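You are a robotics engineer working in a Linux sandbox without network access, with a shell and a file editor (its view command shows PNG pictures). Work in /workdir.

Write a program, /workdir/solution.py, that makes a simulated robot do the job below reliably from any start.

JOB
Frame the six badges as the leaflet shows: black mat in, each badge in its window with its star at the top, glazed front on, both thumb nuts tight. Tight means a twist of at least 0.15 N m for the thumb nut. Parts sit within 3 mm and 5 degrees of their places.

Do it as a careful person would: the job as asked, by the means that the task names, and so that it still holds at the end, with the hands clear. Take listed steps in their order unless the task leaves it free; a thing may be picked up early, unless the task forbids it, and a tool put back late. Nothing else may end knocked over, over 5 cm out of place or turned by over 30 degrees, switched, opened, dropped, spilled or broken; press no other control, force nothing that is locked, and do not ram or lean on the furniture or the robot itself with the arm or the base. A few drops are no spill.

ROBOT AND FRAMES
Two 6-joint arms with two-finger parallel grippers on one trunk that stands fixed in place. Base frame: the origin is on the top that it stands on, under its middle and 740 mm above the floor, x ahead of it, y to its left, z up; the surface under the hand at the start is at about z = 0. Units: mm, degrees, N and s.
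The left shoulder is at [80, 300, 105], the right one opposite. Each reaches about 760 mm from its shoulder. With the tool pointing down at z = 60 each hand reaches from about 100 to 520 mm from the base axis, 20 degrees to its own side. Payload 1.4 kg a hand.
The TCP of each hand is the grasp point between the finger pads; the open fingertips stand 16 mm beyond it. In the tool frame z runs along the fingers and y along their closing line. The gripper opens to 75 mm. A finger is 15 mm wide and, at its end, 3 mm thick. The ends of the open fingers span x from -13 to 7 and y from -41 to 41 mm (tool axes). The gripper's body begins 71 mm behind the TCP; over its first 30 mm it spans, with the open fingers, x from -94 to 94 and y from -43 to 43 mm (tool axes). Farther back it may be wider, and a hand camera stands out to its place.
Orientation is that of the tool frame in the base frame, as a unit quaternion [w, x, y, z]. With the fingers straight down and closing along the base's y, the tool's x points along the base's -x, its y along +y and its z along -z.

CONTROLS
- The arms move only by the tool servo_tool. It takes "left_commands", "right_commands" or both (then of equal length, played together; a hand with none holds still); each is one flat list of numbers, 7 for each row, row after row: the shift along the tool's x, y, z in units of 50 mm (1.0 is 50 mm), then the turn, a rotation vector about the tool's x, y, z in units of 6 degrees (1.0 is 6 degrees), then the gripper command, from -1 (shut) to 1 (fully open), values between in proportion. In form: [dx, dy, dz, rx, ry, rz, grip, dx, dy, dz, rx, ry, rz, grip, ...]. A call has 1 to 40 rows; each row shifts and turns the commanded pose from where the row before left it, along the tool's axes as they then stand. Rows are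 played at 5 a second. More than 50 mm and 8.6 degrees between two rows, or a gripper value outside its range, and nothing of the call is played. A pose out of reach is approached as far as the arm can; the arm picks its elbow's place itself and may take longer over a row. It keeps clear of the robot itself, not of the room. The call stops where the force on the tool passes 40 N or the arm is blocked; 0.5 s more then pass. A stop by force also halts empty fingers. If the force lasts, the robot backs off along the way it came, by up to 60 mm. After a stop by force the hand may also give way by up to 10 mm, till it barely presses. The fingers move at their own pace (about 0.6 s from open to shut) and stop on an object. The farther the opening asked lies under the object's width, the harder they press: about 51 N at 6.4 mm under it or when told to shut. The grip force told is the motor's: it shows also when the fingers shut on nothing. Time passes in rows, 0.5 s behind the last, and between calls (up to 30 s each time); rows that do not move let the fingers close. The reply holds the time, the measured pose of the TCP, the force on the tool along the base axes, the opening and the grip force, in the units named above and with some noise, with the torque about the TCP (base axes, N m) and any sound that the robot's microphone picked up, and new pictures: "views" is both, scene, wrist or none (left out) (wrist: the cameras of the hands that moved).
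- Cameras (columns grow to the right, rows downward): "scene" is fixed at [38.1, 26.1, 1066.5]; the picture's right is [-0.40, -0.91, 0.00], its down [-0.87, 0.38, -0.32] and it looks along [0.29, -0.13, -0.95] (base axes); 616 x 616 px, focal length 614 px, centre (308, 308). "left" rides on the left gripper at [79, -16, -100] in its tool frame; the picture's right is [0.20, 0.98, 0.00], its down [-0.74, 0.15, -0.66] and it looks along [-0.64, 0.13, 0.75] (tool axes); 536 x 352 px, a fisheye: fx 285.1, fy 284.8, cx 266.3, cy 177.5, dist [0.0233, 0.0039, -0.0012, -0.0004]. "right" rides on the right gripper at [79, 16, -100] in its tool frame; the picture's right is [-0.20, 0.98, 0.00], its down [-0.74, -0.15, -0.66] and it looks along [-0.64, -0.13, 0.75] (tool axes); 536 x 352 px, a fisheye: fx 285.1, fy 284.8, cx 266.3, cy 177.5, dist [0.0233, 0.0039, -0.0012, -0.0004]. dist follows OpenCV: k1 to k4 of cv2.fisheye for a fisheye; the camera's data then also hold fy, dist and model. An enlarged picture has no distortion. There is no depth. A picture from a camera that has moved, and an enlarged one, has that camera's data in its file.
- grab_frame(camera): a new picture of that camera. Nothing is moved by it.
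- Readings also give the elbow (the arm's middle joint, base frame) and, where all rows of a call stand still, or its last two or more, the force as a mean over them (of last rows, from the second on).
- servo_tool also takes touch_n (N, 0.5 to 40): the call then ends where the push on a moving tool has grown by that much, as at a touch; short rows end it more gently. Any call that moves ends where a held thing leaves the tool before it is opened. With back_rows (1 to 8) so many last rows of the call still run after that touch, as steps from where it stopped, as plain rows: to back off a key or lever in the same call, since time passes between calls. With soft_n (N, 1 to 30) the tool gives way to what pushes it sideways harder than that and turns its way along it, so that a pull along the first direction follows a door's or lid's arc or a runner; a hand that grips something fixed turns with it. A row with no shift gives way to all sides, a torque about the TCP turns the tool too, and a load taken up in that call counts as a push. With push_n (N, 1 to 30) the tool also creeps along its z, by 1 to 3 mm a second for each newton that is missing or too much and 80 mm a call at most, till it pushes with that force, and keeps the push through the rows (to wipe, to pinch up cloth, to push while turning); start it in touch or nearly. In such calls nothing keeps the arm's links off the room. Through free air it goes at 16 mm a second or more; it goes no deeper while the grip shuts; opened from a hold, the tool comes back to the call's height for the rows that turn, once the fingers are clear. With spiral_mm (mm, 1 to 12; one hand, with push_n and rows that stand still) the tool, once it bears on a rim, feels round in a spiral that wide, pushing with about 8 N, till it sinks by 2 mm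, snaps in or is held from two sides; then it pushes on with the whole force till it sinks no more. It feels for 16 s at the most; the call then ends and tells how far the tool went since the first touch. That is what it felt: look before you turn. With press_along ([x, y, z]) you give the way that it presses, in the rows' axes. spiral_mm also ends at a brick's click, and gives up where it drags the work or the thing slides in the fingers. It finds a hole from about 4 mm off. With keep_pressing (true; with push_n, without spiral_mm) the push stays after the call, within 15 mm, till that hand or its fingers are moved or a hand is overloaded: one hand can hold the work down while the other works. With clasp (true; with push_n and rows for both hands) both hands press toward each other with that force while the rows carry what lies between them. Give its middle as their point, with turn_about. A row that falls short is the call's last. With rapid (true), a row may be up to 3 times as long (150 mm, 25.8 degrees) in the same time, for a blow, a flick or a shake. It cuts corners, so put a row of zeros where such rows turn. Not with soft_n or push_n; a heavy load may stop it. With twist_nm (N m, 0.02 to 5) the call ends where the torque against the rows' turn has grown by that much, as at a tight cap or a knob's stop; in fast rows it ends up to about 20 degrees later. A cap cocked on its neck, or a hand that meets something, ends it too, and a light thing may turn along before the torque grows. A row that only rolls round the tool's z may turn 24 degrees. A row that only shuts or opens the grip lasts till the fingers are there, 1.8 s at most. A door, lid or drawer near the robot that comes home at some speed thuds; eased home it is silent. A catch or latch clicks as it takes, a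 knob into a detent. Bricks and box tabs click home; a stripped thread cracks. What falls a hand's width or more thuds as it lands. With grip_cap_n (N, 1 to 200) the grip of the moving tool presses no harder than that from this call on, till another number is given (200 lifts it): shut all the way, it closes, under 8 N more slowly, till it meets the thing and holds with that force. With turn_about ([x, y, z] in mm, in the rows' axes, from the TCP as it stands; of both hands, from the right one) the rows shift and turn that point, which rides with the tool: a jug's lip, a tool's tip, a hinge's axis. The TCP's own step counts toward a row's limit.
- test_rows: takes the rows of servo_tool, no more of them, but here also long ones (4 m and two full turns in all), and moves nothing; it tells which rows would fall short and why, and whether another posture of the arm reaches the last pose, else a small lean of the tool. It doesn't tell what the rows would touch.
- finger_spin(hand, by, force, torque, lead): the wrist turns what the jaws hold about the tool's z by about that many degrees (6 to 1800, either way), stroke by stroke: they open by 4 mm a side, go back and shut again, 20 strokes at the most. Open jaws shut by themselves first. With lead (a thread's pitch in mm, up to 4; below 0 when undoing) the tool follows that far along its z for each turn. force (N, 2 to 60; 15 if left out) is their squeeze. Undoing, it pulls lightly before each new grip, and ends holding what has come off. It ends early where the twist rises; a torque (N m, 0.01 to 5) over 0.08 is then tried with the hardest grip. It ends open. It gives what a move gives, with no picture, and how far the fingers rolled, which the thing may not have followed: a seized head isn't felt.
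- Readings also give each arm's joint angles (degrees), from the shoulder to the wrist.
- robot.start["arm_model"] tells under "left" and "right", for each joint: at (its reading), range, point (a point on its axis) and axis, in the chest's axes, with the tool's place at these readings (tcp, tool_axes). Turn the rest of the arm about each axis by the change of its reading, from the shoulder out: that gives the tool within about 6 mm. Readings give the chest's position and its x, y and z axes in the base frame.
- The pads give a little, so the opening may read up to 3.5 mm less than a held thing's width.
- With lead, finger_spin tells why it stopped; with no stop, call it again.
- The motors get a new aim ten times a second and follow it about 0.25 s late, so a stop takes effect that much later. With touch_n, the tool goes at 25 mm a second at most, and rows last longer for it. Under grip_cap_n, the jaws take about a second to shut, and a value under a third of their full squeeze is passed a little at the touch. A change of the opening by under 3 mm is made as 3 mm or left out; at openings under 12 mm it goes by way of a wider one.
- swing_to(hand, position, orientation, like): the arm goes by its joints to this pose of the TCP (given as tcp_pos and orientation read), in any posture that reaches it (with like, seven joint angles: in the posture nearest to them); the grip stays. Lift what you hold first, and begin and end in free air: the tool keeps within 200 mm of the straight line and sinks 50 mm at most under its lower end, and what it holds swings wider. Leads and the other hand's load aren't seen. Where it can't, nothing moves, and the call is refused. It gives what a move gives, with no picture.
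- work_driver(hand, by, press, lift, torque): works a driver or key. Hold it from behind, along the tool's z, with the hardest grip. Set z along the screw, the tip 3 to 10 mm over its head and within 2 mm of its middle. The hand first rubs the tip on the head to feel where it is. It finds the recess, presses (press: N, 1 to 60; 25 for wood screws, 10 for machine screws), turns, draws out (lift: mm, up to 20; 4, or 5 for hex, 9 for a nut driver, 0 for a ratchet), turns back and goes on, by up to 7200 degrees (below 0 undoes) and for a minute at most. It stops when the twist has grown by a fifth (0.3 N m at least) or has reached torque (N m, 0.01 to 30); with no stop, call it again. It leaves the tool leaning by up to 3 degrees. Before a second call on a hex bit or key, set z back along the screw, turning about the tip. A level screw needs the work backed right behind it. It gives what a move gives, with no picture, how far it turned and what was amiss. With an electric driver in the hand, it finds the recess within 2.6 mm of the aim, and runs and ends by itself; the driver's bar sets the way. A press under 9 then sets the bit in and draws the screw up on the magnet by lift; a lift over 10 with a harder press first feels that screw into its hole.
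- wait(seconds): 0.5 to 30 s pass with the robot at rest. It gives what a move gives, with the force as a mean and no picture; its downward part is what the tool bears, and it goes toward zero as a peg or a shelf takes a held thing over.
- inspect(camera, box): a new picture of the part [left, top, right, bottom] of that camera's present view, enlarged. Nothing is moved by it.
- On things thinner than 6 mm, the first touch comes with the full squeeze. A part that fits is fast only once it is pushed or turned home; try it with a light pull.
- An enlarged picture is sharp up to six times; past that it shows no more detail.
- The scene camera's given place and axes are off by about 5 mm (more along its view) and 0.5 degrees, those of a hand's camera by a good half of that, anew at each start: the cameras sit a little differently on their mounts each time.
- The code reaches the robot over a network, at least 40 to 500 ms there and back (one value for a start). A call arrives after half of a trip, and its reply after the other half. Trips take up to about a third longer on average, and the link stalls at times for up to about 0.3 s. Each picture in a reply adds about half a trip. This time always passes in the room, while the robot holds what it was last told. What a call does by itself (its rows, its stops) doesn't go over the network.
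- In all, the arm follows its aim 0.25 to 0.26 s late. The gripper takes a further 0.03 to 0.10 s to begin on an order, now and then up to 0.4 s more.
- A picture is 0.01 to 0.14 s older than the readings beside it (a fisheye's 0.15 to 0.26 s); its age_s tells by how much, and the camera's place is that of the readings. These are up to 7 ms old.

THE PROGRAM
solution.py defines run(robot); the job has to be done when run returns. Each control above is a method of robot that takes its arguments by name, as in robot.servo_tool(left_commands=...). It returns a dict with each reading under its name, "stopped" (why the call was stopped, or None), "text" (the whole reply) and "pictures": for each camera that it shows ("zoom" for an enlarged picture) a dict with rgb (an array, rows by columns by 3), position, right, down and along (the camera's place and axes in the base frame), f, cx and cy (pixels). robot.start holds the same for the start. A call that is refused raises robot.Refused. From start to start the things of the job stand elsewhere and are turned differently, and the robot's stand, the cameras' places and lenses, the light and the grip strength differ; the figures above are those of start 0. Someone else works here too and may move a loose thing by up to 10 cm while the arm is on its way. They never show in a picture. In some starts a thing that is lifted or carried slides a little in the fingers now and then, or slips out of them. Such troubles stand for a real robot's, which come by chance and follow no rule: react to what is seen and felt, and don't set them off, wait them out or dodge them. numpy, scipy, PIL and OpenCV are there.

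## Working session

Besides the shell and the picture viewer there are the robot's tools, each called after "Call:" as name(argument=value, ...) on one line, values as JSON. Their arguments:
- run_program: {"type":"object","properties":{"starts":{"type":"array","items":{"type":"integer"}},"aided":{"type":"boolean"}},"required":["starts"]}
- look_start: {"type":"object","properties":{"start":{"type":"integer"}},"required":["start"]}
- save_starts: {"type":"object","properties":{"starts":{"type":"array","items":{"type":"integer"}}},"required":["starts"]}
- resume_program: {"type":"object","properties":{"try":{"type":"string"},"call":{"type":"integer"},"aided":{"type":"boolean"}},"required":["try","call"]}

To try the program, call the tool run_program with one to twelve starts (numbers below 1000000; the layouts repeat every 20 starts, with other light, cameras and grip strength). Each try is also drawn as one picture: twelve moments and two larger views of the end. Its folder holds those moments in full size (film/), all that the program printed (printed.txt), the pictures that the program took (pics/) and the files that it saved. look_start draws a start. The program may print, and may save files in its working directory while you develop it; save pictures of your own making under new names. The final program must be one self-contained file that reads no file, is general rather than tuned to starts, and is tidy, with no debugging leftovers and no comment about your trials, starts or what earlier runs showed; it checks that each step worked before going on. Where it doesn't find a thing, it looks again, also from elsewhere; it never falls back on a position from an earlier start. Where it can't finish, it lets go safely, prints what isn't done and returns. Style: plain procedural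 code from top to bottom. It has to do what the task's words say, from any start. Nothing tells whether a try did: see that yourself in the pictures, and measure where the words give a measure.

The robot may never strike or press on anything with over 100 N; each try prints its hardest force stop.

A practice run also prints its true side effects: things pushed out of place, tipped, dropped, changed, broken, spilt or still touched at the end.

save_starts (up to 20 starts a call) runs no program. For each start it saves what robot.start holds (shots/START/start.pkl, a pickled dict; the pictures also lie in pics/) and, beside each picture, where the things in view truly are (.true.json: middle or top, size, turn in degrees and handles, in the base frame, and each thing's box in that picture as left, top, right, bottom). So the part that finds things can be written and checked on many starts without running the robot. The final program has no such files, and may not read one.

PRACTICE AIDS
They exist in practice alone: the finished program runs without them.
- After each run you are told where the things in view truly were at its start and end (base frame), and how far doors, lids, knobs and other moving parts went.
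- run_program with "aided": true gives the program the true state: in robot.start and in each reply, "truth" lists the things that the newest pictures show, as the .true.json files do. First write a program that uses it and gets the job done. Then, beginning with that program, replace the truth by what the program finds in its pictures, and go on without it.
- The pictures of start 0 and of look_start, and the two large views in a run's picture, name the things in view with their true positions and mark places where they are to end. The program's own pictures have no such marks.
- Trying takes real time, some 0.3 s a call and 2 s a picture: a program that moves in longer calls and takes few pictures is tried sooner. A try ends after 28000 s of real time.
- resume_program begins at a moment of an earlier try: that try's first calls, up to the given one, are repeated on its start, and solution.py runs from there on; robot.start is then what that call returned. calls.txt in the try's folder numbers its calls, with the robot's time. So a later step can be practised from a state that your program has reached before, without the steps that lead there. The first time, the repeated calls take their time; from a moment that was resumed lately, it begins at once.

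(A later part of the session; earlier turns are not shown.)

```bash
cd /workdir; cat src/[a-z]_*.py > solution.py; python3 dev/lint.py solution.py; awk 'length>120' solution.py | wc -l; cat src/a_base.py src/b_motion.py
```

```text
unused top: ['run']
misfits unused [] undefined ['tips', 'views', 'usual', 'hand', 'arm'] shadows []
0
"""Frames six badges in the shadow box: mat, badges, glazed front, two thumb nuts.

Units are mm and degrees. A pose is a 4 x 4 matrix in the base frame. A thing's own
frame lies in the middle of its top face, with z up and x toward the top of the picture.
"""
import cv2
import numpy as np
from scipy.optimize import least_squares
from scipy.spatial.transform import Rotation

# The leaflet: the badges in the order of its steps, each with its window's place in the mat.
WINDOWS = {"green": (31, -61), "yellow": (31, 0), "red": (31, 61),
           "orange": (-31, -61), "purple": (-31, 0), "blue": (-31, 61)}
HUES = {"red": 358, "orange": 24, "yellow": 45, "green": 141, "blue": 220, "purple": 273}

# The kit.
FRAME_OUTER, FRAME_INNER, MAT_HALF = (85, 115), (65, 95), (64, 94)
BOX_TOP, BOX_DEPTH, CHAMFER = 27.0, 13.0, 1.5
STUD_Y, STUD_HEIGHT, STUD_RADIUS, PITCH = 105.0, 23.0, 3.0, 1.0
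STUDS = {"left nut": (0, STUD_Y), "right nut": (0, -STUD_Y)}
WINDOW_RADIUS, BADGE_RADIUS = 23.0, 22.0
NUT_RADIUS, NUT_GRIP, COLLAR_RADIUS, BORE_RADIUS = 11.72, 9.4, 7.0, 3.2
RING_RADII, STAR_OFFSET, STAR_RADII = (17.4, 18.4), 7.2, (7.4, 2.8)
THICKNESS = {"box": 18.0, "front": 15.0, "mat": 3.0, "badge": 8.0, "nut": 14.0}
SIZES = {"box": 115, "front": 115, "mat": 94, "badge": 22, "nut": 12}  # from the middle to the end

# The robot.
SIDE, OTHER = {"left": 1, "right": -1}, {"left": "right", "right": "left"}
JOINTS = [0, 1, 3, 4, 5, 6]
FRICTION = np.array([0.5, 0.15, 1.2, 1.2, 1.1, 1.0])  # about how far each joint trails its aim
FRICTION_PER_MM = np.array([0, 0.0043, 0, 0, 0, 0])  # the shoulder's grows with the reach
SAG = np.array([0, 0, 0.35, 0, 0, 0])
FINGERTIP, TRUNK_RADIUS = 16.0, 80.0
ROOMY = np.array([2, 2, 11, 7, 2, 2])  # how far the joints keep from their ends where the hand may as well lean
STRETCHED = 35.0  # with the elbow straighter than this, the hand cannot be placed exactly
UNCALIBRATED, CALIBRATED = (30, 30, 15, 4, 4, 6), (20, 20, 6, 1.5, 1.5, 6)  # how far off a first guess may be
# For each kind of thing: the opening with which to come down, its width in the grip, and the squeeze.
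GRIPS = {"mat": (36, 18, 25), "badge": (57, 44, 25), "front": (40, 20, 50), "nut": (40, 24, 25)}
HOVER = {"mat": 18, "badge": 17, "front": 30, "nut": 37}  # how far above its place a thing is lined up
BOARD_END = 205.0  # from the middle of the box; beyond it stands the leaflet, with pictures of all the parts
CLEAR_HEIGHT = 65.0  # above the studs and their nuts, the highest things on the board
STROKE_ROLL = 112.0  # a stroke on a nut goes from this roll of the tool to its opposite
NUDGES = [(0, 0), (0, 0), (0, 1.2), (0, -1.2), (1.2, 0), (-1.2, 0), (0, 0)]  # aims in turn at a stud
ASKEW = 15.0  # a badge or nut that leans more than this is first set upright
TWIST = 0.3  # N m; twice what the nuts need

robot = None
arms = {}
things = {}  # name -> the pose in which it was last seen
seats = {}  # badge -> its measured pose in the box's frame
approaches = []  # (name, the tool's yaw) of each try to pick a thing up


# ---------------------------------------------------------------- poses

def pose(position=(0, 0, 0), turn=(0, 0, 0)):
    result = np.eye(4)
    result[:3, :3] = cv2.Rodrigues(np.radians(np.array(turn, float)))[0]
    result[:3, 3] = position
    return result


def inverse(frame):
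    return np.linalg.inv(frame)


def carry(frame, points):
    return np.asarray(points, float) @ frame[:3, :3].T + frame[:3, 3]


def difference(to, start):
    """The shift and the turn, along the base axes, that lead from start to to."""
    turn = cv2.Rodrigues(to[:3, :3] @ start[:3, :3].T)[0].ravel()
    return np.r_[to[:3, 3] - start[:3, 3], np.degrees(turn)]


def moved(frame, shift=(0, 0, 0), turn=(0, 0, 0)):
    """The frame shifted along the base axes and turned about its own origin."""
    result = pose(turn=turn) @ frame
    result[:3, 3] = frame[:3, 3] + shift
    return result


def raised(frame, height):
    return moved(frame, (0, 0, height))


def yaw_of(frame):
    return np.degrees(np.arctan2(frame[1, 0], frame[0, 0]))


def tilt_of(frame):
    return np.degrees(np.arccos(np.clip(frame[2, 2], -1, 1)))


def spun_like(frame, other):
    """The frame, turned about its own z to agree best with other."""
    turn = (inverse(frame) @ other)[:2, :2]
    return frame @ pose(turn=(0, 0, np.degrees(np.arctan2(turn[1, 0] - turn[0, 1], turn.trace()))))


def levelled(frame):
    return pose(frame[:3, 3], (0, 0, yaw_of(frame)))


def wrapped(angle, period=360):
    return (angle + period / 2) % period - period / 2


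def heading(angle):
    return np.array([np.cos(np.radians(angle)), np.sin(np.radians(angle)), 0.0])


def hand_pose(tips, yaw, tilt=0.0):
    """The tool pointing down with its fingertips at tips. Its camera looks toward yaw,
    and the fingers point forward by tilt."""
    return pose(tips, (0, 0, yaw)) @ pose(turn=(0, 180 - tilt, 0)) @ pose((0, 0, -FINGERTIP))


def kind_of(name):
    return "badge" if name in WINDOWS else name.split()[-1]


# ---------------------------------------------------------------- the arms' geometry

def set_up_arm(hand):
    start = robot.start
    model, chest = start["arm_model"][hand], np.array(start["chest position"])
    axes = np.array(model["axis"])[JOINTS]
    u, _, vt = np.linalg.svd(np.array(model["tool_axes"]).T)
    rest = pose(np.array(model["tcp"]) + chest)
    rest[:3, :3] = u @ vt
    at = np.array(model["at"])[JOINTS]
    limits = np.array(model["range"], float)[JOINTS]
    limits[2, 0] = STRETCHED
    mount = inverse(rest) @ camera_pose(start["pictures"][hand])
    arms[hand] = {
        "at": at, "range": limits, "rest": rest,
        "points": np.array(model["point"])[JOINTS] + chest,
        "axes": axes / np.linalg.norm(axes, axis=1)[:, None],
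        "stated mount": mount, "mount": mount, "offsets": np.zeros(6), "base": np.eye(4),
        "joints": at, "slack": np.zeros(6), "friction": FRICTION, "grip": 1.0, "gap": start[hand + "_finger_gap"],
        "held": None, "in hand": None, "taken from": None, "parked": False,
        "spread": UNCALIBRATED}


def chain(hand, joints):
    """The tool's pose as the robot reads it at these joint angles, and its Jacobian."""
    arm, frame, axes, points = arms[hand], np.eye(4), [], []
    for axis, point, angle in zip(arm["axes"], arm["points"], joints - arm["at"]):
        axes.append(frame[:3, :3] @ axis)
        points.append(carry(frame, point))
        link = pose(turn=axis * angle)
        link[:3, 3] = point - link[:3, :3] @ point
        frame = frame @ link
    frame = frame @ arm["rest"]
    shifts = np.radians(np.cross(axes, frame[:3, 3] - np.array(points)))
    return frame, np.hstack([shifts, axes]).T


def unchain(hand, frame, joints):
    """The joint angles at which the robot reads this pose, or None."""
    for _ in range(30):
        now, jacobian = chain(hand, joints)
        error = difference(frame, now)
        if np.abs(error).max() < 2e-3:
            return joints
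        step = np.linalg.solve(jacobian.T @ jacobian + 1e-4 * np.eye(6), jacobian.T @ error)
        joints = joints + step * min(1.0, 25 / np.abs(step).max())
    return None


def tool(hand, joints=None):
    """Where the tool truly is, after calibration."""
    arm = arms[hand]
    return arm["base"] @ chain(hand, (arm["joints"] if joints is None else joints) + arm["offsets"])[0]


def bearing(hand, point):
    """The direction and the distance of a point from the arm's upright axis."""
    x, y = point[:2] - carry(arms[hand]["base"], arms[hand]["points"][0])[:2]
    return np.degrees(np.arctan2(y, x)), np.hypot(x, y)


def solve(hand, frame, margin=2.0):
    """The joint readings that truly bring the tool to this pose, or None if it is out of reach."""
    arm = arms[hand]
    frame = inverse(arm["base"]) @ frame
    azimuth = np.degrees(np.arctan2(*(carry(frame, (0, 0, -150)) - arm["points"][0])[1::-1]))
    ahead, aside, up = frame[:3, 2] @ pose(turn=(0, 0, azimuth))[:3, :3]
    pitch, swing = np.degrees([np.arctan2(ahead, -up), np.arcsin(aside)])
    guess = np.array([azimuth * arm["axes"][0, 2], 25, 90, 65 - pitch, 90 + swing * arm["axes"][4, 0], 0])
    guess[5] = -yaw_of(inverse(chain(hand, guess)[0]) @ frame) * arm["axes"][5, 2]
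    joints = unchain(hand, frame, guess)
    if joints is None:
        return None
    joints = joints - arm["offsets"]
    low, high = arm["range"].T
    return joints if np.all((joints > low + margin) & (joints < high - margin)) else None


def leeway(hand, frame):
    """How far the joints stay from their ends in this pose."""
    joints = solve(hand, frame)
    return 0 if joints is None else np.abs(arms[hand]["range"].T - joints).min()


def solve_leaning(hand, frame, margin=2.0):
    """As solve, but the fingers may point outward as far as the reach demands."""
    axis = heading(bearing(hand, frame[:3, 3])[0] - 90)
    for lean in range(41):
        joints = solve(hand, moved(frame, turn=axis * lean), margin)
        if joints is not None:
            return joints
    raise RuntimeError(f"the {hand} hand cannot reach {frame[:3, 3].round()}")


# ---------------------------------------------------------------- moving

def take_readings(reply):
    for hand, arm in arms.items():
        w, *vector = reply[hand + "_orientation"]
        size = max(np.linalg.norm(vector), 1e-9)
        frame = pose(reply[hand + "_tcp_pos"], np.array(vector) / size * np.degrees(2 * np.arctan2(size, w)))
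        read = np.array(reply[hand + "_joint angles"])[JOINTS]
        joints = unchain(hand, frame, read)
        arm["joints"] = read if joints is None else joints
        arm["gap"] = reply[hand + "_finger_gap"]
    return reply


def send(hand, rows, **options):
    for first in range(0, len(rows), 40):
        commands = [float(value) for row in rows[first:first + 40] for value in (*row, arms[hand]["grip"])]
        reply = take_readings(robot.servo_tool(**{hand + "_commands": commands}, **options))
        if reply["stopped"]:
            arms[hand]["slack"] = SAG / FRICTION
            break
    return reply


def aim_for(hand, joints):
    """The commanded pose under which the joints, trailing by their friction, stand at these angles."""
    arm = arms[hand]
    reach = bearing(hand, carry(tool(hand, joints), (0, 0, -100)))[1]
    return chain(hand, joints - SAG + arm["slack"] * (arm["friction"] + FRICTION_PER_MM * reach))[0]


def follow(hand, path, **options):
    """Leads the joints through path."""
    arm, rows = arms[hand], []
    joints = arm["joints"]
    aim = aim_for(hand, joints)
    for goal in path:
        arm["slack"] = np.where(np.abs(goal - joints) > 0.01, np.sign(goal - joints), arm["slack"])
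        step = difference(aim_for(hand, goal), aim)
        count = int(max(np.linalg.norm(step[:3]) / 48, np.linalg.norm(step[3:]) / 8.3)) + 1
        for _ in range(count):
            rows.append(np.r_[step[:3] @ aim[:3, :3] / 50, step[3:] @ aim[:3, :3] / 6] / count)
            aim = moved(aim, step[:3] / count, step[3:] / count)
        joints = goal
    arm["parked"] = False
    return send(hand, rows, **options)


def line(hand, start, end, stride, margin=2.0):
    """Joint angles along the straight way between two poses, stride mm apart."""
    step = difference(end, start)
    count = int(max(np.linalg.norm(step[:3]) / stride, np.linalg.norm(step[3:5]) / 5)) + 1
    return [solve_leaning(hand, moved(start, step[:3] * share, step[3:] * share), margin)
            for share in np.linspace(0, 1, count + 1)[1:]]


def underhang(hand, frame):
    """How far the fingertips, or what they hold, reach below the TCP in this pose."""
    arm = arms[hand]
    points = [(-7, 0, FINGERTIP), (7, 0, FINGERTIP)]
    if arm["held"]:
        points = np.vstack([points, carry(arm["in hand"], np.vstack(solids(arm["held"])))])
    return frame[2, 3] - carry(frame, points)[:, 2].min()


def travel(hand, goal):
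    """Goes to goal up, across and down, with the other hand out of the way."""
    if not arms[OTHER[hand]]["parked"]:
        park(OTHER[hand])
    go_over(hand, goal)


def go_over(hand, goal):
    start, margin = tool(hand), 2.0 if arms[hand]["held"] else ROOMY
    ends = [raised(frame, max(0, CLEAR_HEIGHT + underhang(hand, frame) - frame[2, 3])) for frame in (start, goal)]
    step = difference(goal, start)
    if np.linalg.norm(step[:2]) < 15 and np.linalg.norm(step[3:]) < 10:
        path = line(hand, start, goal, 8, margin)
    else:
        path = line(hand, start, ends[0], 12, margin)
        first, last = path[-1], solve_leaning(hand, ends[1], margin)
        count = int(max(np.linalg.norm(step[:2]) / 28, np.abs(last - first).max() / 7)) + 1
        for share in np.linspace(0, 1, count + 1)[1:]:
            between = tool(hand, first + share * (last - first))
            between[:3, 3] = ends[0][:3, 3] + share * (ends[1][:3, 3] - ends[0][:3, 3])
            path.append(solve_leaning(hand, between, margin))
        path += line(hand, ends[1], goal, 12, margin)
    expect_free(follow(hand, path + path[-1:]))
    if np.linalg.norm(difference(tool(hand, path[-1]), tool(hand))[:3]) > 30:
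        unwind(hand)
        raise RuntimeError(f"the {hand} hand did not arrive")


def unwind(hand):
    """Frees an arm that has lost touch with its aim, by sending its joints to a pose above where it stands."""
    joints = solve_leaning(hand, raised(tool(hand), 70), ROOMY)
    frame = chain(hand, joints)[0]
    orientation = np.roll(Rotation.from_matrix(frame[:3, :3]).as_quat(), 1)
    take_readings(robot.swing_to(hand=hand, position=frame[:3, 3].tolist(), orientation=orientation.tolist(),
                                 like=np.insert(joints, 2, 0).tolist()))


def expect_free(reply):
    if reply["stopped"]:
        raise RuntimeError(f"a move was stopped: {reply['stopped']}")


def park(hand):
    go_over(hand, hand_pose((270, SIDE[hand] * 390, 100), SIDE[hand] * 15))
    arms[hand]["parked"] = True


def feel_friction(hand):
    """Rocks all joints to and fro. What they lose of each swing is twice the friction not yet allowed for."""
    arm, losses = arms[hand], []
    middle = arm["joints"]
    for side in (1, -1, 1, -1, 1, -1, 1):
        goal = middle + side * np.array([1, 1, -1, 1.5, 1.5, 1.5])
        expect_free(follow(hand, np.linspace(arm["joints"], goal, 9)[1:]))
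        losses.append(np.sign(goal - middle) * (goal - arm["joints"]))
    arm["friction"] = arm["friction"] + np.clip(np.mean(losses[1:], 0) / 2, -0.5, 0.5)


def settle(hand, goal, within, tries, lever=0):
    """Brings the tool exactly to goal. Every joint backs off and comes in slowly from the side
    from which it will go on down, so that friction and backlash are the same each time."""
    arm = arms[hand]
    joints = solve_leaning(hand, goal, 3.0)
    down = np.linalg.solve(chain(hand, joints + arm["offsets"])[1], [0, 0, -1, 0, 0, 0])
    back = np.where(np.abs(down) > 0.02, np.sign(down), 1) * [0.8, 0.6, 0.7, 0.7, 0.8, 1.0]
    blocked = 0
    for attempt in range(tries):
        end = joints if attempt < 2 else (joints + arm["joints"]) / 2
        path = line(hand, tool(hand), tool(hand, end - back), 8)
        expect_free(follow(hand, path + [end - back * share for share in (1, 0.9, 0.7, 0.5, 0.3, 0.15, 0.05, 0)]))
        error = difference(tool(hand, joints), tool(hand))
        blocked = blocked + 1 if attempt > 0 and error[2] < -3.5 else 0
        if blocked > 1:
            raise RuntimeError(f"something is in the way of the {hand} hand")
        if np.hypot(np.linalg.norm(error[:2]), lever * np.radians(error[5])) < within and abs(error[2]) < within + 1.2:
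            break
    return error


def sink(hand, height, stride=2.0, **options):
    """Moves straight down (or up) until the TCP is at this height."""
    start = tool(hand)
    path = line(hand, start, raised(start, height - start[2, 3]), stride)
    for joints in path:
        joints[[0, 4, 5]] = arms[hand]["joints"][[0, 4, 5]]
    return follow(hand, path, **options)


def set_gap(hand, gap, force=None):
    arms[hand]["grip"] = float(np.clip(gap / 37.5 - 1, -1, 1))
    options = {"grip_cap_n": force} if force else {}
    return send(hand, [np.zeros(6)] * 2, **options)
```

```bash
cd /workdir; cat src/c_vision.py
```

```text
# ---------------------------------------------------------------- pictures

def camera_pose(picture):
    u, _, vt = np.linalg.svd(np.array([picture["right"], picture["down"], picture["along"]]).T)
    frame = pose(picture["position"])
    frame[:3, :3] = u @ vt
    return frame


def project(picture, points):
    """Pixel places and depths of points in an enlarged picture."""
    local = carry(inverse(picture["pose"]), points)
    depth = np.maximum(local[..., 2], 1.0)
    return local[..., :2] / depth[..., None] * picture["f"] + (picture["cx"], picture["cy"]), depth


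def sample(image, places):
    places = np.clip(places, -1e4, 1e4).astype(np.float32)
    return cv2.remap(image, places[..., 0], places[..., 1], cv2.INTER_LINEAR)


def zoom_box(camera, points):
    """The part of the camera's plain view that holds these points."""
    data = robot.start["pictures"][camera]
    frame = camera_pose(data) if camera == "scene" else tool(camera) @ arms[camera]["mount"]
    local = carry(inverse(frame), points)
    aside = np.hypot(local[:, 0], local[:, 1]) + 1e-9
    angle = np.arctan2(aside, local[:, 2])
    spread = angle * (1 + data["dist"][0] * angle ** 2) if "dist" in data else np.tan(np.minimum(angle, 1.4))
    places = local[:, :2] * (data["f"] * spread / aside)[:, None] + (data["cx"], data["cy"])
    size = np.array(data["rgb"].shape[1::-1])
    border = np.array([0 if camera == "scene" else 45, 0])
    low = np.clip(places.min(0), border, size - border - 40)
    high = np.clip(places.max(0), low + 40, size - border)
    return [int(value) for value in (*low, *high)]


def look(camera, points):
    """An enlarged picture of these points, with its true pose and the pixels that the hand leaves free."""
    picture = dict(robot.inspect(camera=camera, box=zoom_box(camera, points))["pictures"]["zoom"])
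    picture["pose"] = camera_pose(picture)
    picture["free"] = np.pad(np.ones(np.array(picture["rgb"].shape[:2]) - 8, np.float32), 4)
    picture["colour"] = cv2.GaussianBlur(picture["rgb"].astype(np.float32), (0, 0), 0.7)
    if camera != "scene":
        arm = arms[camera]
        picture["pose"] = tool(camera) @ arm["mount"]
        cover(picture, tool(camera), gripper_solids(arm["gap"]))
    return picture


def cover(picture, frame, pieces):
    """Marks what these convex pieces hide."""
    free = picture["free"].copy()
    for corners in pieces:
        places, _ = project(picture, carry(frame, corners))
        cv2.fillConvexPoly(free, cv2.convexHull(np.clip(places, -2e4, 2e4).astype(np.int32)), 0)
    picture["free"] = free


def block(x, y, z):
    return np.array([(a, b, c) for a in x for b in y for c in z], float)


def gripper_solids(gap):
    pieces = [block((-40, 10), (-52, 52), (-100, -68))]
    for side in (-1, 1):
        tip = block((-8, 8), side * (gap / 2 + np.array([-1, 4.5])), (17,))
        middle = block((-36, 9), side * (gap / 2 + np.array([-1, 12])), (-22,))
        root = block((-36, 10), side * (gap / 2 + np.array([-1, 24])), (-50, -72))
        pieces += [np.vstack([tip, middle]), np.vstack([middle, root])]
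    return pieces


# ---------------------------------------------------------------- what the things look like

def arc(radius, z=0.0, centre=(0, 0), count=40):
    """Points of a circle, with their tangents."""
    angle = (np.arange(count) + 0.5) * 2 * np.pi / count
    cos, sin = np.cos(angle), np.sin(angle)
    return np.c_[centre[0] + radius * cos, centre[1] + radius * sin, np.full(count, z), -sin, cos, 0 * cos]


def stretch(start, end, count):
    """Points of a straight edge, with their tangents."""
    start, along = np.array(start, float), np.subtract(end, start)
    shares = (np.arange(count) + 1.0) / (count + 1)
    return np.c_[start + np.outer(shares, along), np.tile(along / np.linalg.norm(along), (count, 1))]


def reverse(edge):
    return edge * [1, 1, 1, -1, -1, -1]


def rectangle(half, z=0.0, count=30):
    corners = [(x * half[0], y * half[1], z) for x, y in ((-1, -1), (1, -1), (1, 1), (-1, 1), (-1, -1))]
    return np.vstack([stretch(start, end, count) for start, end in zip(corners, corners[1:])])


def star_corners():
    angle = np.arange(10) * np.pi / 5
    radius = np.tile(STAR_RADII, 5)
    return np.c_[STAR_OFFSET + radius * np.cos(angle), radius * np.sin(angle), np.zeros(10)]


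def solids(name):
    """Convex pieces that enclose a thing."""
    kind = kind_of(name)
    heights = (0, -THICKNESS[kind])
    if kind == "mat":
        return [block((-65, 65), (-95, 95), heights)]
    if kind in ("box", "front"):
        return [block(x, y, heights) for side in (-1, 1) for x, y in (
            ((side * 64, side * 86), (-116, 116)), ((-86, 86), (side * 94, side * 116)))]
    radius = BADGE_RADIUS if kind == "badge" else NUT_RADIUS
    return [np.vstack([arc(radius + 0.5, z, count=16)[:, :3] for z in heights])]


def outward(edge):
    return np.c_[edge[:, 4], -edge[:, 3], edge[:, 5]]


def facing(edge, eye):
    """How far the upright face under each point of an edge is turned toward the eye, from -1 to 1."""
    sight = eye - edge[:, :3]
    return (sight * outward(edge)).sum(1) / np.linalg.norm(sight, axis=1)


def silhouette(radius, top, bottom, eye):
    """The outer edge of an upright cylinder."""
    rim, foot, side = arc(radius, top), arc(radius, bottom), facing(arc(radius, top), eye)
    flank = radius * heading(np.degrees(np.arctan2(eye[1], eye[0])) + 90)
    count = int((top - bottom) * 0.6 * side.max())
    return np.vstack([rim[side < 0] if eye[2] > top else reverse(rim[side > 0]),
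                      foot[side > 0.1] if eye[2] > bottom else reverse(foot[side < 0]),
                      stretch(flank + (0, 0, bottom), flank + (0, 0, top), max(count, 0)),
                      stretch((0, 0, top) - flank, (0, 0, bottom) - flank, max(count, 0))])


def beside(edge, radius, top, bottom, eye):
    """The points of an edge that show neither before nor behind an upright cylinder."""
    sight = eye - edge[:, :3]
    ends = np.sort((np.array([top, bottom]) - edge[:, 2:3]) / (sight[:, 2:] + 1e-9))
    share = np.clip(-(edge[:, :2] * sight[:, :2]).sum(1) / (sight[:, :2] ** 2).sum(1), *ends.T)
    return edge[np.linalg.norm(edge[:, :2] + share[:, None] * sight[:, :2], axis=1) > radius + 0.3]


def nut_outline(eye):
    head, collar = (NUT_RADIUS, -0.5, -NUT_GRIP), (COLLAR_RADIUS, -NUT_GRIP, -THICKNESS["nut"])
    edges = [beside(silhouette(*head, eye), *collar, eye), beside(silhouette(*collar, eye), *head, eye)]
    rim, slope = arc(NUT_RADIUS, -0.5), eye[2] / np.linalg.norm(eye)
    bore = arc(BORE_RADIUS, 0 if slope > 0 else -THICKNESS["nut"], count=30)
    if abs(slope) > 0.3:
        edges.append((bore if slope > 0 else reverse(bore))[facing(bore, eye) < 0.1])
    if slope > 0.6:
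        edges.append(reverse(rim[facing(rim, eye) > 0.2]))
    return np.vstack(edges)


def outline(shape, eye):
    """The edges that show from eye, in the thing's frame, each with the marked side on its left.
    A badge has three shapes: its "ring", the whole print of a "badge", and the plain disc of its colour.
    A nut whose top mirrors a lamp shows as a bright "glint"."""
    if shape in ("box", "front"):
        edge = np.vstack([rectangle(FRAME_OUTER), reverse(rectangle(FRAME_INNER))])
        edge = edge[np.abs(facing(edge, eye) - 0.07) > 0.08]
        chamfer_shows = ((eye - edge[:, :3]) * (outward(edge) + (0, 0, 1))).sum(1) > 0
        edge[:, :3] -= CHAMFER * np.where(chamfer_shows[:, None], (0, 0, 1), outward(edge))
        return edge
    if shape == "mat":
        windows = [reverse(arc(WINDOW_RADIUS, -0.6, middle)) for middle in WINDOWS.values()]
        edge = np.vstack([rectangle(MAT_HALF, -0.6), *windows])
        return edge[facing(edge, eye) < 0]
    if shape == "window":
        edge = reverse(arc(WINDOW_RADIUS, -0.6, count=120))
        return edge[facing(edge, eye) < 0]
    if shape == "nut":
        return nut_outline(eye)
    if shape == "glint":
        return np.vstack([arc(NUT_RADIUS - 0.4), reverse(arc(BORE_RADIUS, count=20))])
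    if shape in HUES:
        return silhouette(BADGE_RADIUS, -2, -THICKNESS["badge"], eye)
    if shape == "stud":
        tip, flank = arc(STUD_RADIUS, -1.5), STUD_RADIUS * heading(np.degrees(np.arctan2(eye[1], eye[0])) + 90)
        return np.vstack([tip[facing(tip, eye) < 0], stretch(flank - (0, 0, 5), flank - (0, 0, 1.5), 8),
                          stretch(-flank - (0, 0, 1.5), -flank - (0, 0, 5), 8)])
    if shape == "display":
        edge = outline("badge", eye)
        return np.vstack([np.c_[carry(seat, edge[:, :3]), edge[:, 3:] @ seat[:3, :3].T] for seat in seats.values()])
    ring = [arc(RING_RADII[1], count=60), reverse(arc(RING_RADII[0], count=60))]
    star = star_corners()
    points = [stretch(start, end, 3) for start, end in zip(star, np.roll(star, -1, 0))]
    return np.vstack(ring + (points if shape == "badge" else []))


def marking(colour, shape):
    """A grey picture in which the marked side of a shape's edges is the brighter one."""
    red, green, blue = np.moveaxis(colour, 2, 0)
    if shape in ("box", "front"):
        return np.log(blue + 20) * 2 + 8 * (blue - green) / (red + green + blue + 30)
    if shape in ("mat", "window"):
        return -np.log(red + green + 20)
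    if shape in ("nut", "stud"):
        return np.log((red + 8) / (blue + 8)) * 2
    if shape in HUES:
        turn, level = np.radians(HUES[shape] - np.array([0, 120, 240], np.float32)), np.log(colour + 12)
        return level @ np.cos(turn) - 1.2 * np.abs(level @ np.sin(turn))
    if shape == "badge":
        return 1.3 * (colour.min(2) + 5) / (colour.max(2) + 25)
    return (green if shape == "glint" else colour.min(2)) / 100


# ---------------------------------------------------------------- measuring a pose from edges

def find_edges(picture, grey, points, tangents, reach):
    """Searches across each expected edge. Gives the places found, the search directions and the contrasts."""
    places, depth = project(picture, points)
    along = project(picture, points + 0.1 * tangents)[0] - places
    along /= np.linalg.norm(along, axis=1)[:, None] + 1e-9
    across = np.c_[-along[:, 1], along[:, 0]]
    span = np.clip(reach * picture["f"] / depth, 2, 70)[:, None]
    steps = np.arange(-np.ceil(span.max()) - 3, np.ceil(span.max()) + 3.1, 0.5)
    lanes = [places[:, None] + steps[:, None] * across[:, None] + side * along[:, None] for side in (-1.5, 0, 1.5)]
    colour = sum(sample(picture["colour"], lane) for lane in lanes) / 3
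    level = sum(sample(grey, lane) for lane in lanes) / 3
    free = sample(picture["free"], lanes[1]) > 0.99
    contrast = (level[:, :-8] - level[:, 8:]) * (free[:, :-8] & free[:, 8:])
    steep = np.maximum(np.linalg.norm(colour[:, 2:-6] - colour[:, 6:-2], axis=2),
                       30 * (level[:, 2:-6] - level[:, 6:-2]))
    steps = steps[4:-4]
    score = steep * np.clip(contrast / 0.2, 0, 1) * (1 - 0.5 * (steps / span) ** 2) * (np.abs(steps) <= span)
    row, best = np.arange(len(points)), np.clip(score.argmax(1), 1, len(steps) - 2)
    before, peak, after = (steep[row, best + k] for k in (-1, 0, 1))
    offset = steps[best] + 0.25 * np.clip((before - after) / np.minimum(before - 2 * peak + after, -1e-6), -2, 2)
    shows = free[:, len(steps) // 2 + 4] & (depth > 20)
    return places + offset[:, None] * across, across, shows, np.where(score[row, best] > 4, contrast[row, best], 0)


def fit(pictures, shape, guess, spread, reach):
    """Refines a guessed pose, good to about spread, on the edges within reach mm of it.
    Gives the pose and the share of the expected edges that it agrees with."""
    greys = [marking(picture["colour"], shape) for picture in pictures]
    frame, doubt = guess, np.diag(1 / np.array(spread, float) ** 2)
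    for stage in [reach * 0.6 ** k for k in range(12) if reach * 0.6 ** k > 0.5] + [0.5, 0.4]:
        found = []
        for picture, grey in zip(pictures, greys):
            edge = outline(shape, carry(inverse(frame), picture["pose"][:3, 3]))
            places, across, shows, contrast = find_edges(
                picture, grey, carry(frame, edge[:, :3]), edge[:, 3:] @ frame[:3, :3].T, stage)
            found.append((picture, edge[shows, :3], places[shows], across[shows], contrast[shows] > 0.1))
        for _ in range(4):
            normal, pull, agreed = doubt.copy(), doubt @ difference(guess, frame), []
            for picture, points, places, across, sharp in found:
                points = carry(frame, points)
                now, depth = project(picture, points)
                miss = ((places - now) * across).sum(1)
                lean = ((now - (picture["cx"], picture["cy"])) * across).sum(1)
                slope = np.c_[across * picture["f"], -lean] / depth[:, None] @ picture["pose"][:3, :3].T
                rows = np.c_[slope, np.radians(np.cross(points - frame[:3, 3], slope))]
                tolerance = np.maximum(0.5, 0.3 * stage * picture["f"] / depth)
                weight = sharp / (tolerance ** 2 + miss ** 2) / 4
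                normal += rows.T @ (rows * weight[:, None])
                pull += rows.T @ (weight * miss)
                agreed.append(sharp & (np.abs(miss) < 2 * tolerance))
            step = np.linalg.solve(normal, pull)
            frame = moved(frame, step[:3], step[3:])
    agreed = np.concatenate(agreed)
    return frame, agreed.sum() / max(len(agreed), 0.3 * len(edge))


def measure(pictures, shape, guess, spread, reach):
    """As fit, but if few edges agree it also searches farther afield, and closer by."""
    best = fit(pictures, shape, guess, spread, reach)
    for doubt, scale in ((2, 2.2), (1, 0.4)):
        if best[1] < 0.85:
            other = fit(pictures, shape, guess, doubt * np.array(spread), scale * reach)
            best = other if other[1] > best[1] + 0.05 else best
    return best


# ---------------------------------------------------------------- spotting things in a view from above

def from_above(picture, image, centre, half, step):
    """The image as it would show from straight above on the level plane through centre."""
    axis = np.arange(-half, half + 0.01, step)
    grid = np.stack(np.meshgrid(axis, axis, [0], indexing="ij"), -1)[:, :, 0] + centre
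    places, depth = project(picture, grid)
    blur = np.clip(0.35 * step * picture["f"] / depth[len(axis) // 2, len(axis) // 2], 0.3, 3)
    free = sample(picture["free"], places) * (depth > 20)
    return sample(cv2.GaussianBlur(image, (0, 0), blur), places), free, grid


def stencil(kind, step, yaw):
    """Where a thing turned by yaw shows its mark, and where it does not."""
    size = 160 if kind in ("box", "front", "mat") else 32 if kind in HUES else 23
    axis = np.arange(-(size // step), size // step + 1) * step
    x, y = np.meshgrid(axis, axis, indexing="ij")
    radius = np.hypot(x, y)
    cos, sin, _ = heading(yaw)
    x, y = np.abs(x * cos + y * sin), np.abs(y * cos - x * sin)
    if kind == "badge":
        return np.abs(radius - np.mean(RING_RADII)) < 0.8, np.abs(radius - 22) < 1
    if kind in ("nut", "glint"):
        return radius < 11, np.abs(radius - 19) < 4
    if kind in HUES:
        return radius < 20, np.abs(radius - 28) < 3
    if kind == "mat":
        inside = np.minimum(MAT_HALF[0] - x, MAT_HALF[1] - y)
        window = np.hypot(x - 31, np.minimum(y, np.abs(y - 61)))
        return (inside > 0) & (window > WINDOW_RADIUS), (window < WINDOW_RADIUS - 3) | (np.abs(inside + 8) < 6)
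    rail = np.abs(np.minimum(FRAME_OUTER[0] - x, FRAME_OUTER[1] - y) - 10)
    return rail < 10, (rail > 12) & (rail < 26)


def mark_from_above(picture, kind, centre, half, step):
    colour, free, grid = from_above(picture, picture["colour"], centre, half, step)
    red, green, blue = np.moveaxis(colour, 2, 0)
    if kind == "badge":
        white = cv2.morphologyEx(colour.min(2), cv2.MORPH_TOPHAT, np.ones((5, 5)))
        mark = np.clip(cv2.dilate(white, np.ones((3, 3))) / 50, 0, 1)
    elif kind == "nut" or kind in HUES:
        tint = marking(colour, kind)
        ground = cv2.medianBlur(np.uint8(np.clip(tint * 60, 90 if kind == "nut" else 12, 255)), 81) / 60
        mark = np.clip((tint - ground - 0.15) / 0.3, 0, 1)
    elif kind == "glint":
        mark = np.clip((green - cv2.medianBlur(np.uint8(green), 41) - 15) / 25, 0, 1)
    elif kind == "mat":
        mark = np.clip((120 - colour.max(2)) / 50, 0, 1) * np.clip((45 - np.abs(red - blue)) / 20, 0, 1)
    else:
        mark = np.clip(np.maximum(20 * (np.minimum(red, blue) - green) / (red + green + blue + 30),
                                  (blue - 225) / 20), 0, 1)
    return mark.astype(np.float32), free.astype(np.float32), grid


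def candidates(picture, kind, centre, half, count):
    """The likeliest poses of things of this kind, about at the height of centre and within half of it."""
    step, margin = (0.7, 25) if kind in ("badge", "nut") else (1.5, 40)
    lifts, yaws = [0], [0]
    if kind in ("box", "front", "mat"):
        step, margin, lifts, yaws = 3.0, 130, (9, 0, -9, -18), range(-90, 90, 4)
    stencils = [[(part / part.sum()).astype(np.float32) for part in stencil(kind, step, yaw)] for yaw in yaws]
    scores, variants = [], []
    for lift in lifts:
        mark, free, grid = mark_from_above(picture, kind, centre + (0, 0, lift), half + margin, step)
        for yaw, (marked, plain) in zip(yaws, stencils):
            variants.append((centre[2] + lift, yaw))
            scores.append(cv2.filter2D((1.5 * mark - 0.5) * free, -1, marked, borderType=cv2.BORDER_CONSTANT)
                          - cv2.filter2D(mark * free, -1, plain, borderType=cv2.BORDER_CONSTANT))
    score, choice, places = np.max(scores, 0), np.argmax(scores, 0), grid[..., :2]
    score[np.abs(places - centre[:2]).max(2) > half] = 0
    result = []
    for _ in range(count):
        best = np.unravel_index(score.argmax(), score.shape)
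        if score[best] < 0.1:
            break
        height, yaw = variants[choice[best]]
        result.append(pose((*places[best], height), (0, 0, yaw)))
        score[np.linalg.norm(places - places[best], axis=2) < margin] = 0
    return result
```

```bash
cd /workdir; cat src/d_find.py
```

```text
# ---------------------------------------------------------------- recognising things

def face(picture, frame, points):
    """The colours at points of a thing's top face, and whether they show."""
    places = project(picture, carry(frame, points))[0][None]
    return sample(picture["colour"], places)[0], sample(picture["free"], places)[0] > 0.99


def disc_points(radius, step):
    axis = np.arange(-radius, radius + 0.01, step)
    points = block(axis, axis, [0])
    return points[np.hypot(points[:, 0], points[:, 1]) < radius]


def read_badge(picture, frame):
    """The badge's colour, the turn of its star, and how well star and lettering match the face."""
    points = disc_points(16.5, 0.5)
    colours, shows = face(picture, frame, points)
    if shows.mean() < 0.5:
        return None, 0, 0
    colours, (x, y, _) = colours[shows], points[shows].T
    white, turns = colours.min(1), np.arange(0, 360, 3)[:, None]
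    up, aside = (np.cos(np.radians(turn)) * x + np.sin(np.radians(turn)) * y for turn in (turns, turns + 90))
    from_point = np.abs(wrapped(np.degrees(np.arctan2(aside, up - STAR_OFFSET)), 72))
    star = np.hypot(up - STAR_OFFSET, aside) * np.interp(from_point, (0, 36), 1 / np.array(STAR_RADII)) < 1
    rows = np.vstack([white, star + 0.55 * ((np.abs(up + 5) < 4) & (np.abs(aside) < 12))])
    glare = np.linalg.qr(np.c_[x * 0 + 1, x, y, x * x, x * y, y * y])[0]
    rows = rows - rows @ glare @ glare.T
    scores = rows[1:] @ rows[0] / np.linalg.norm(rows[1:], axis=1) / np.hypot(np.linalg.norm(rows[0]), 200)
    ground = np.median(colours[white <= np.percentile(white, 30)], axis=0)
    hue, saturation, _ = cv2.cvtColor(ground[None, None] / 255, cv2.COLOR_RGB2HSV)[0, 0]
    name = min(HUES, key=lambda colour: abs(wrapped(hue - HUES[colour])))
    return name if saturation > 0.25 else None, turns[scores.argmax(), 0], scores.max()


def has_right_inside(picture, kind, frame):
    """Tells the two frames apart: the box shows its pale floor or the black mat, the front shows dim glass."""
    web = np.vstack([block([0], range(-80, 81, 8), [-10]), block(range(-56, 57, 8), (-30.5, 30.5), [-10])])
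    inside, shows = face(picture, frame, web)
    rail, rail_shows = face(picture, frame, rectangle((75, 105))[:, :3])
    if shows.sum() < 8 or rail_shows.sum() < 10:
        return False
    low, middle = np.percentile(inside[shows, 1], (30, 50)) / np.median(rail[rail_shows, 1])
    return low > 0.32 if kind == "front" else low < 0.32 or middle > 0.83


def recognise_badge(picture, guess, spread):
    """From afar the thin ring shows poorly; star and lettering must then match the better."""
    frame, share = fit([picture], "ring", guess, spread, 3)
    if 0.25 < share < 0.7:
        leaning, its_share = fit([picture], "ring", frame, (*spread[:3], 12, 12, 1), 3)
        frame, share = (leaning, its_share) if its_share > share + 0.15 else (frame, share)
    name, turn, match = read_badge(picture, frame) if share > 0.4 else (None, 0, 0)
    if not name or match < max(0.4, 1.05 - share):
        return None, None
    return name, fit([picture], "badge", frame @ pose(turn=(0, 0, turn)), spread, 0.8)[0]


def best_fit(picture, shape, guesses, spread, reach):
    return max((fit([picture], shape, guess, spread, reach) for guess in guesses), key=lambda result: result[1])


def mirrored(picture, frame):
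    """The other pose in which a badge shows the same outline."""
    middle = frame @ pose((0, 0, -5))
    sight = difference(picture["pose"], middle)[:3]
    return moved(middle, turn=180 * sight / np.linalg.norm(sight)) @ pose((0, 0, 5))


def recognise_disc(picture, name, guess, spread):
    """A badge that leans, stands on edge or lies on its face is first found by its colour."""
    spread = (*spread[:3], 12, 12, 1)
    frame, share = measure([picture], name, guess, spread, 5)
    if 0.2 < share < 0.8:
        guesses = [frame] + [moved(guess, (0, 0, 5), 35 * heading(angle)) for angle in range(0, 360, 45)]
        frame, share = best_fit(picture, name, guesses, spread, 6)
    if tilt_of(frame) > ASKEW and not recognise_badge(picture, frame, spread)[0]:
        other, its_share = fit([picture], name, mirrored(picture, frame), (*spread[:3], 8, 8, 8), 3)
        if abs(tilt_of(other) - 90) < 4 and other[2, 3] > 15 and its_share > share - 0.05:
            frame, share = other, its_share
    colour, _, match = read_badge(picture, frame)
    if share < 0.5 or colour != name:
        return None, None
    found = recognise_badge(picture, frame, spread)
    if found[0] or match > max(0.25, share - 0.5) or share < 0.7:
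        return found
    return name, fit([picture], name, frame @ pose((0, 0, -10), (180, 0, 0)), spread, 3)[0]


def shows_collar(picture, frame):
    """A nut's top is smooth. Where rings show on it, the nut stands on its head."""
    points = np.vstack([arc(radius, count=120)[:, :3] for radius in np.arange(4.5, 9.6, 0.5)])
    level = np.log(face(picture, frame, points)[0].sum(1) + 30).reshape(-1, 12, 10).mean(2)
    return np.median(np.abs(level[6:] + level[:-6] - 2 * level[3:-3]).max(0)) > 0.19


def recognise_nut(picture, guess, spread):
    """A nut may also stand on its head, lean on its collar or lie on its side."""
    frame, share = fit([picture], "nut", guess, spread, 5)
    middle = frame @ pose((0, 0, -5)) if share > 0.4 else guess
    if share > 0.4 and shows_collar(picture, frame):
        frame, share = fit([picture], "nut", middle @ pose((0, 0, -5), (180, 0, 0)), (*spread[:3], 3, 3, 15), 4)
    for tilts, lead in (((22,), 0.17), ((44, 90), 0.08)):
        if 0.2 < share < 0.96 - lead:
            guesses = [middle @ pose(turn=tilt * heading(angle)) @ pose((0, 0, 5))
                       for tilt in tilts for angle in range(0, 360, 30)]
            other, its_share = best_fit(picture, "nut", guesses, (*spread[:3], 3, 3, 15), 4)
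            if its_share > max(0.7, share) + lead:
                return "nut", other
    return ("nut", frame) if share > 0.55 else (None, None)


def recognise_board(picture, kind, guess, spread):
    """The box, the front or the mat. The last two may lean on something, and the mat's windows repeat."""
    frame, share = measure([picture], kind, guess, spread, 12)
    if kind != "box" and 0.2 < share < 0.85:
        guesses = [frame @ pose((0, y, 0)) for y in (-61, 61) if kind == "mat"]
        for angle in range(0, 360, 45):
            plane = pose((*guess[:2, 3], BOX_TOP + THICKNESS[kind] + 16), 13 * heading(angle))
            view = {**picture, "pose": inverse(plane) @ picture["pose"]}
            guesses += [plane @ other for other in candidates(view, kind, np.zeros(3), 75, 1)] or [frame]
        other = best_fit(picture, kind, guesses, (20, 20, 12, 5, 5, 6), 16)
        frame, share = other if other[1] > max(0.75, share + 0.1) else (frame, share)
    if share < (0.7 if kind == "mat" else 0.6) or (kind != "mat" and not has_right_inside(picture, kind, frame)):
        return None, None
    if kind == "front" and np.all(np.abs(difference(frame, things["box"])[:3]) < (20, 20, 8)):
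        return None, None
    return kind, frame @ pose(turn=(0, 0, wrapped(yaw_of(frame), 180) - yaw_of(frame)))


def recognise(picture, kind, guess, spread):
    """Measures a candidate. Gives its name and pose, or two Nones if it is not of that kind."""
    if kind == "badge":
        return recognise_badge(picture, guess, spread)
    if kind == "nut":
        return recognise_nut(picture, guess, spread)
    if kind == "glint":
        frame, share = fit([picture], kind, guess, spread, 4)
        return ("nut", frame) if share > 0.7 else (None, None)
    if kind in HUES:
        return recognise_disc(picture, kind, guess, spread)
    return recognise_board(picture, kind, guess, spread)


def spot(picture, name, centre, half, spread):
    """Looks for a thing within half of centre and notes it, with any other badge that shows."""
    kind, seen = kind_of(name), False
    heights = (centre[2], *{"badge": (23, 11), "nut": (30, 12, 52)}.get(kind, ()))
    for mounted in STUDS.keys() & things.keys() if kind == "nut" else ():
        cover(picture, things[mounted], [2.2 * piece for piece in solids(mounted)])
    if kind == "mat":
        cover(picture, things["box"], solids("box"))
    for shape in {"badge": (kind, name), "nut": (kind, "glint")}.get(kind, (kind,)):
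        count = 6 if shape in ("badge", "nut") else 2
        for height in heights:
            for guess in candidates(picture, shape, np.r_[centre[:2], height], half, count):
                if seen and shape != "badge":
                    break
                if kind in ("badge", "nut") and guess[0, 3] > things["box"][0, 3] + BOARD_END:
                    continue
                found, frame = recognise(picture, shape, guess, spread)
                if found:
                    things[found], seen = frame, seen or found == name
            if seen:
                return True
    return False


def around(centre, radius):
    return arc(radius, centre[2], centre[:2], 12)[:, :3]


def nearest_hand(point):
    return min(arms, key=lambda hand: bearing(hand, point)[1])


def view_pose(hand, centre, roll=0.0, height=100.0):
    """A pose from which the hand's camera looks down on centre, clear of the leaflet behind the box."""
    azimuth, distance = bearing(hand, centre)
    tips = np.r_[centre[:2], height] - heading(azimuth) * (distance - np.clip(distance, 190, 490))
    if "box" in things:
        tips[0] = min(tips[0], things["box"][0, 3] + 125)
    return hand_pose(tips, azimuth + roll)


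def look_for(hand, name, centre, half, roll=0.0):
    if arms[hand]["gap"] < 70:
        set_gap(hand, 75)
    travel(hand, view_pose(hand, centre, roll))
    size = half + (25 if kind_of(name) in ("badge", "nut") else 110)
    picture = look(hand, around(centre, size))
    return any(spot(picture, name, centre, within, arms[hand]["spread"])
               for within in ((35, half) if name == "nut" else (half,)))


def look_again(name):
    """Looks with a hand's camera around the place where the thing was last seen, and forgets that place if in vain."""
    centre = things.pop(name)[:3, 3]
    return look_for(nearest_hand(centre), name, centre, 110)


def search(name):
    """Finds a thing: where it was last seen, then with the scene camera, then hand over the whole table."""
    height = {"box": BOX_TOP, "front": 34}.get(name, 22)
    if name in things and look_again(name):
        return
    middle = things["box"][:2, 3] if "box" in things else (330, 0)
    likely = {"box": 0, "front": 260, "nut": 260}.get(name, -260)
    for y in sorted((-260, 0, 260), key=lambda y: abs(y - likely)):
        for hand in arms:
            if not arms[hand]["parked"]:
                park(hand)
        centre = np.array([middle[0], middle[1] + y, height], float)
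        if spot(look("scene", around(centre, 260)), name, centre, 230, [40, 40, 10, 1, 1, 6]):
            things[name][2, 3] = height  # from so far off, the height does not show
            if look_again(name):
                return
    grid = [(x, y) for y in range(-390, 391, 130) for x in (-30, 100, -160)]
    for roll in (0, 60):
        for x, y in sorted(grid, key=lambda place: abs(place[1] - likely)):
            centre = np.array([max(170, middle[0] + x), middle[1] + y, height], float)
            hand = nearest_hand(centre)
            if look_for(hand, name, centre, 110, roll * SIDE[hand]):
                return
    raise RuntimeError(f"the {name} is nowhere to be seen")


# ---------------------------------------------------------------- calibration on the box

def fingertip_sightings(hand):
    """Each fingertip's apex in the tool frame, with the ray along which the camera sees it."""
    arm, frame = arms[hand], tool(hand)
    apexes = [np.array([6.7, side * (arm["gap"] / 2 + 1.55), 15]) for side in (-1, 1)]
    picture = look(hand, carry(frame, block((-3, 17), (-50, 50), [15])))
    brightness, result = picture["colour"].max(2), []
    for apex in apexes:
        up = np.cross((0, 1, 0), apex - arm["mount"][:3, 3])
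        aside, along = np.meshgrid(np.arange(-9, 9, 0.1), np.arange(-14, 10, 0.1))
        points = apex + aside[..., None] * (0, 1, 0) + along[..., None] * up / np.linalg.norm(up)
        patch = sample(brightness, project(picture, carry(frame, points))[0])
        finger, ground = np.percentile(patch[:40], 10), np.median(patch)
        _, labels, boxes, _ = cv2.connectedComponentsWithStats(np.uint8(patch < 0.6 * finger + 0.4 * ground))
        dark = labels == 1 + boxes[1:, 4].argmax()
        top = np.flatnonzero(dark.sum(1) >= 5).max()
        if ground > 1.5 * finger and 30 < top < len(patch) - 5 and dark[top - 14:top - 4].sum() < 400:
            seen = points[top, int(round(np.nonzero(dark[top - 14:top - 4])[1].mean()))]
            ray = carry(inverse(arm["mount"]), seen)
            result.append((apex, ray / np.linalg.norm(ray)))
    return result


def adjust(hand, views, tips):
    """Fits the joints' zero points, the arm's footing and the camera's mount. Gives each view's misfit."""
    arm = arms[hand]
    usual = np.array([3] * 6 + [30, 30, 10, 0.5, 0.5] + [3, 3, 3, 0.3, 0.3, 0.3])

    def misfits(values):
        arm["offsets"], arm["base"] = values[:6], pose(values[6:9], (*values[9:11], 0))
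        arm["mount"] = moved(arm["stated mount"], values[11:14], values[14:17])
        result = [difference(tool(hand, joints) @ arm["mount"] @ seen, things["box"]) / [1, 1, 0.7, 0.2, 0.2, 0.2]
                  for joints, seen in views]
        result += [np.cross(carry(inverse(arm["mount"]), apex), ray) / 0.15 for apex, ray in tips]
        return np.concatenate(result + [values / usual])

    best = least_squares(misfits, np.zeros(len(usual)), loss="soft_l1", f_scale=2)
    return np.abs(misfits(best.x)[:6 * len(views)]).reshape(-1, 6).max(1)


def calibrate(hand):
    """The joints read some degrees wrong, so the hand first measures itself against the box and its own fingers."""
    arm, box, views, tips = arms[hand], things["box"], [], []
    centre = box[:3, 3]
    for back, roll, height in ((0, 0, 110), (-10, 75, 85), (-20, -75, 110), (70, 20, 135), (-45, 0, 70),
                               (20, 40, 120), (20, -40, 90), (0, -20, 130)):
        travel(hand, view_pose(hand, centre - heading(bearing(hand, centre)[0]) * back, roll, height))
        if len(tips) < 4:
            tips += fingertip_sightings(hand)
        picture = look(hand, carry(box, rectangle((100, 130))[:, :3]))
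        found = spot(picture, "box", centre, 30 if views else 90, UNCALIBRATED)
        seen, things["box"] = things["box"], box
        if found and np.abs(difference(seen, box)[3:]).max() < 20:
            views.append((arm["joints"], inverse(picture["pose"]) @ seen))
            misfits = adjust(hand, views, tips)
            if len(views) >= 4 and misfits.max() > 5:
                del views[misfits.argmax()]
                adjust(hand, views, tips)
        if len(views) >= 5 and len(tips) >= 2:
            break
    if len(views) < 4 or len(tips) < 2:
        raise RuntimeError(f"the {hand} hand could not be calibrated")
    arm["spread"] = CALIBRATED
```

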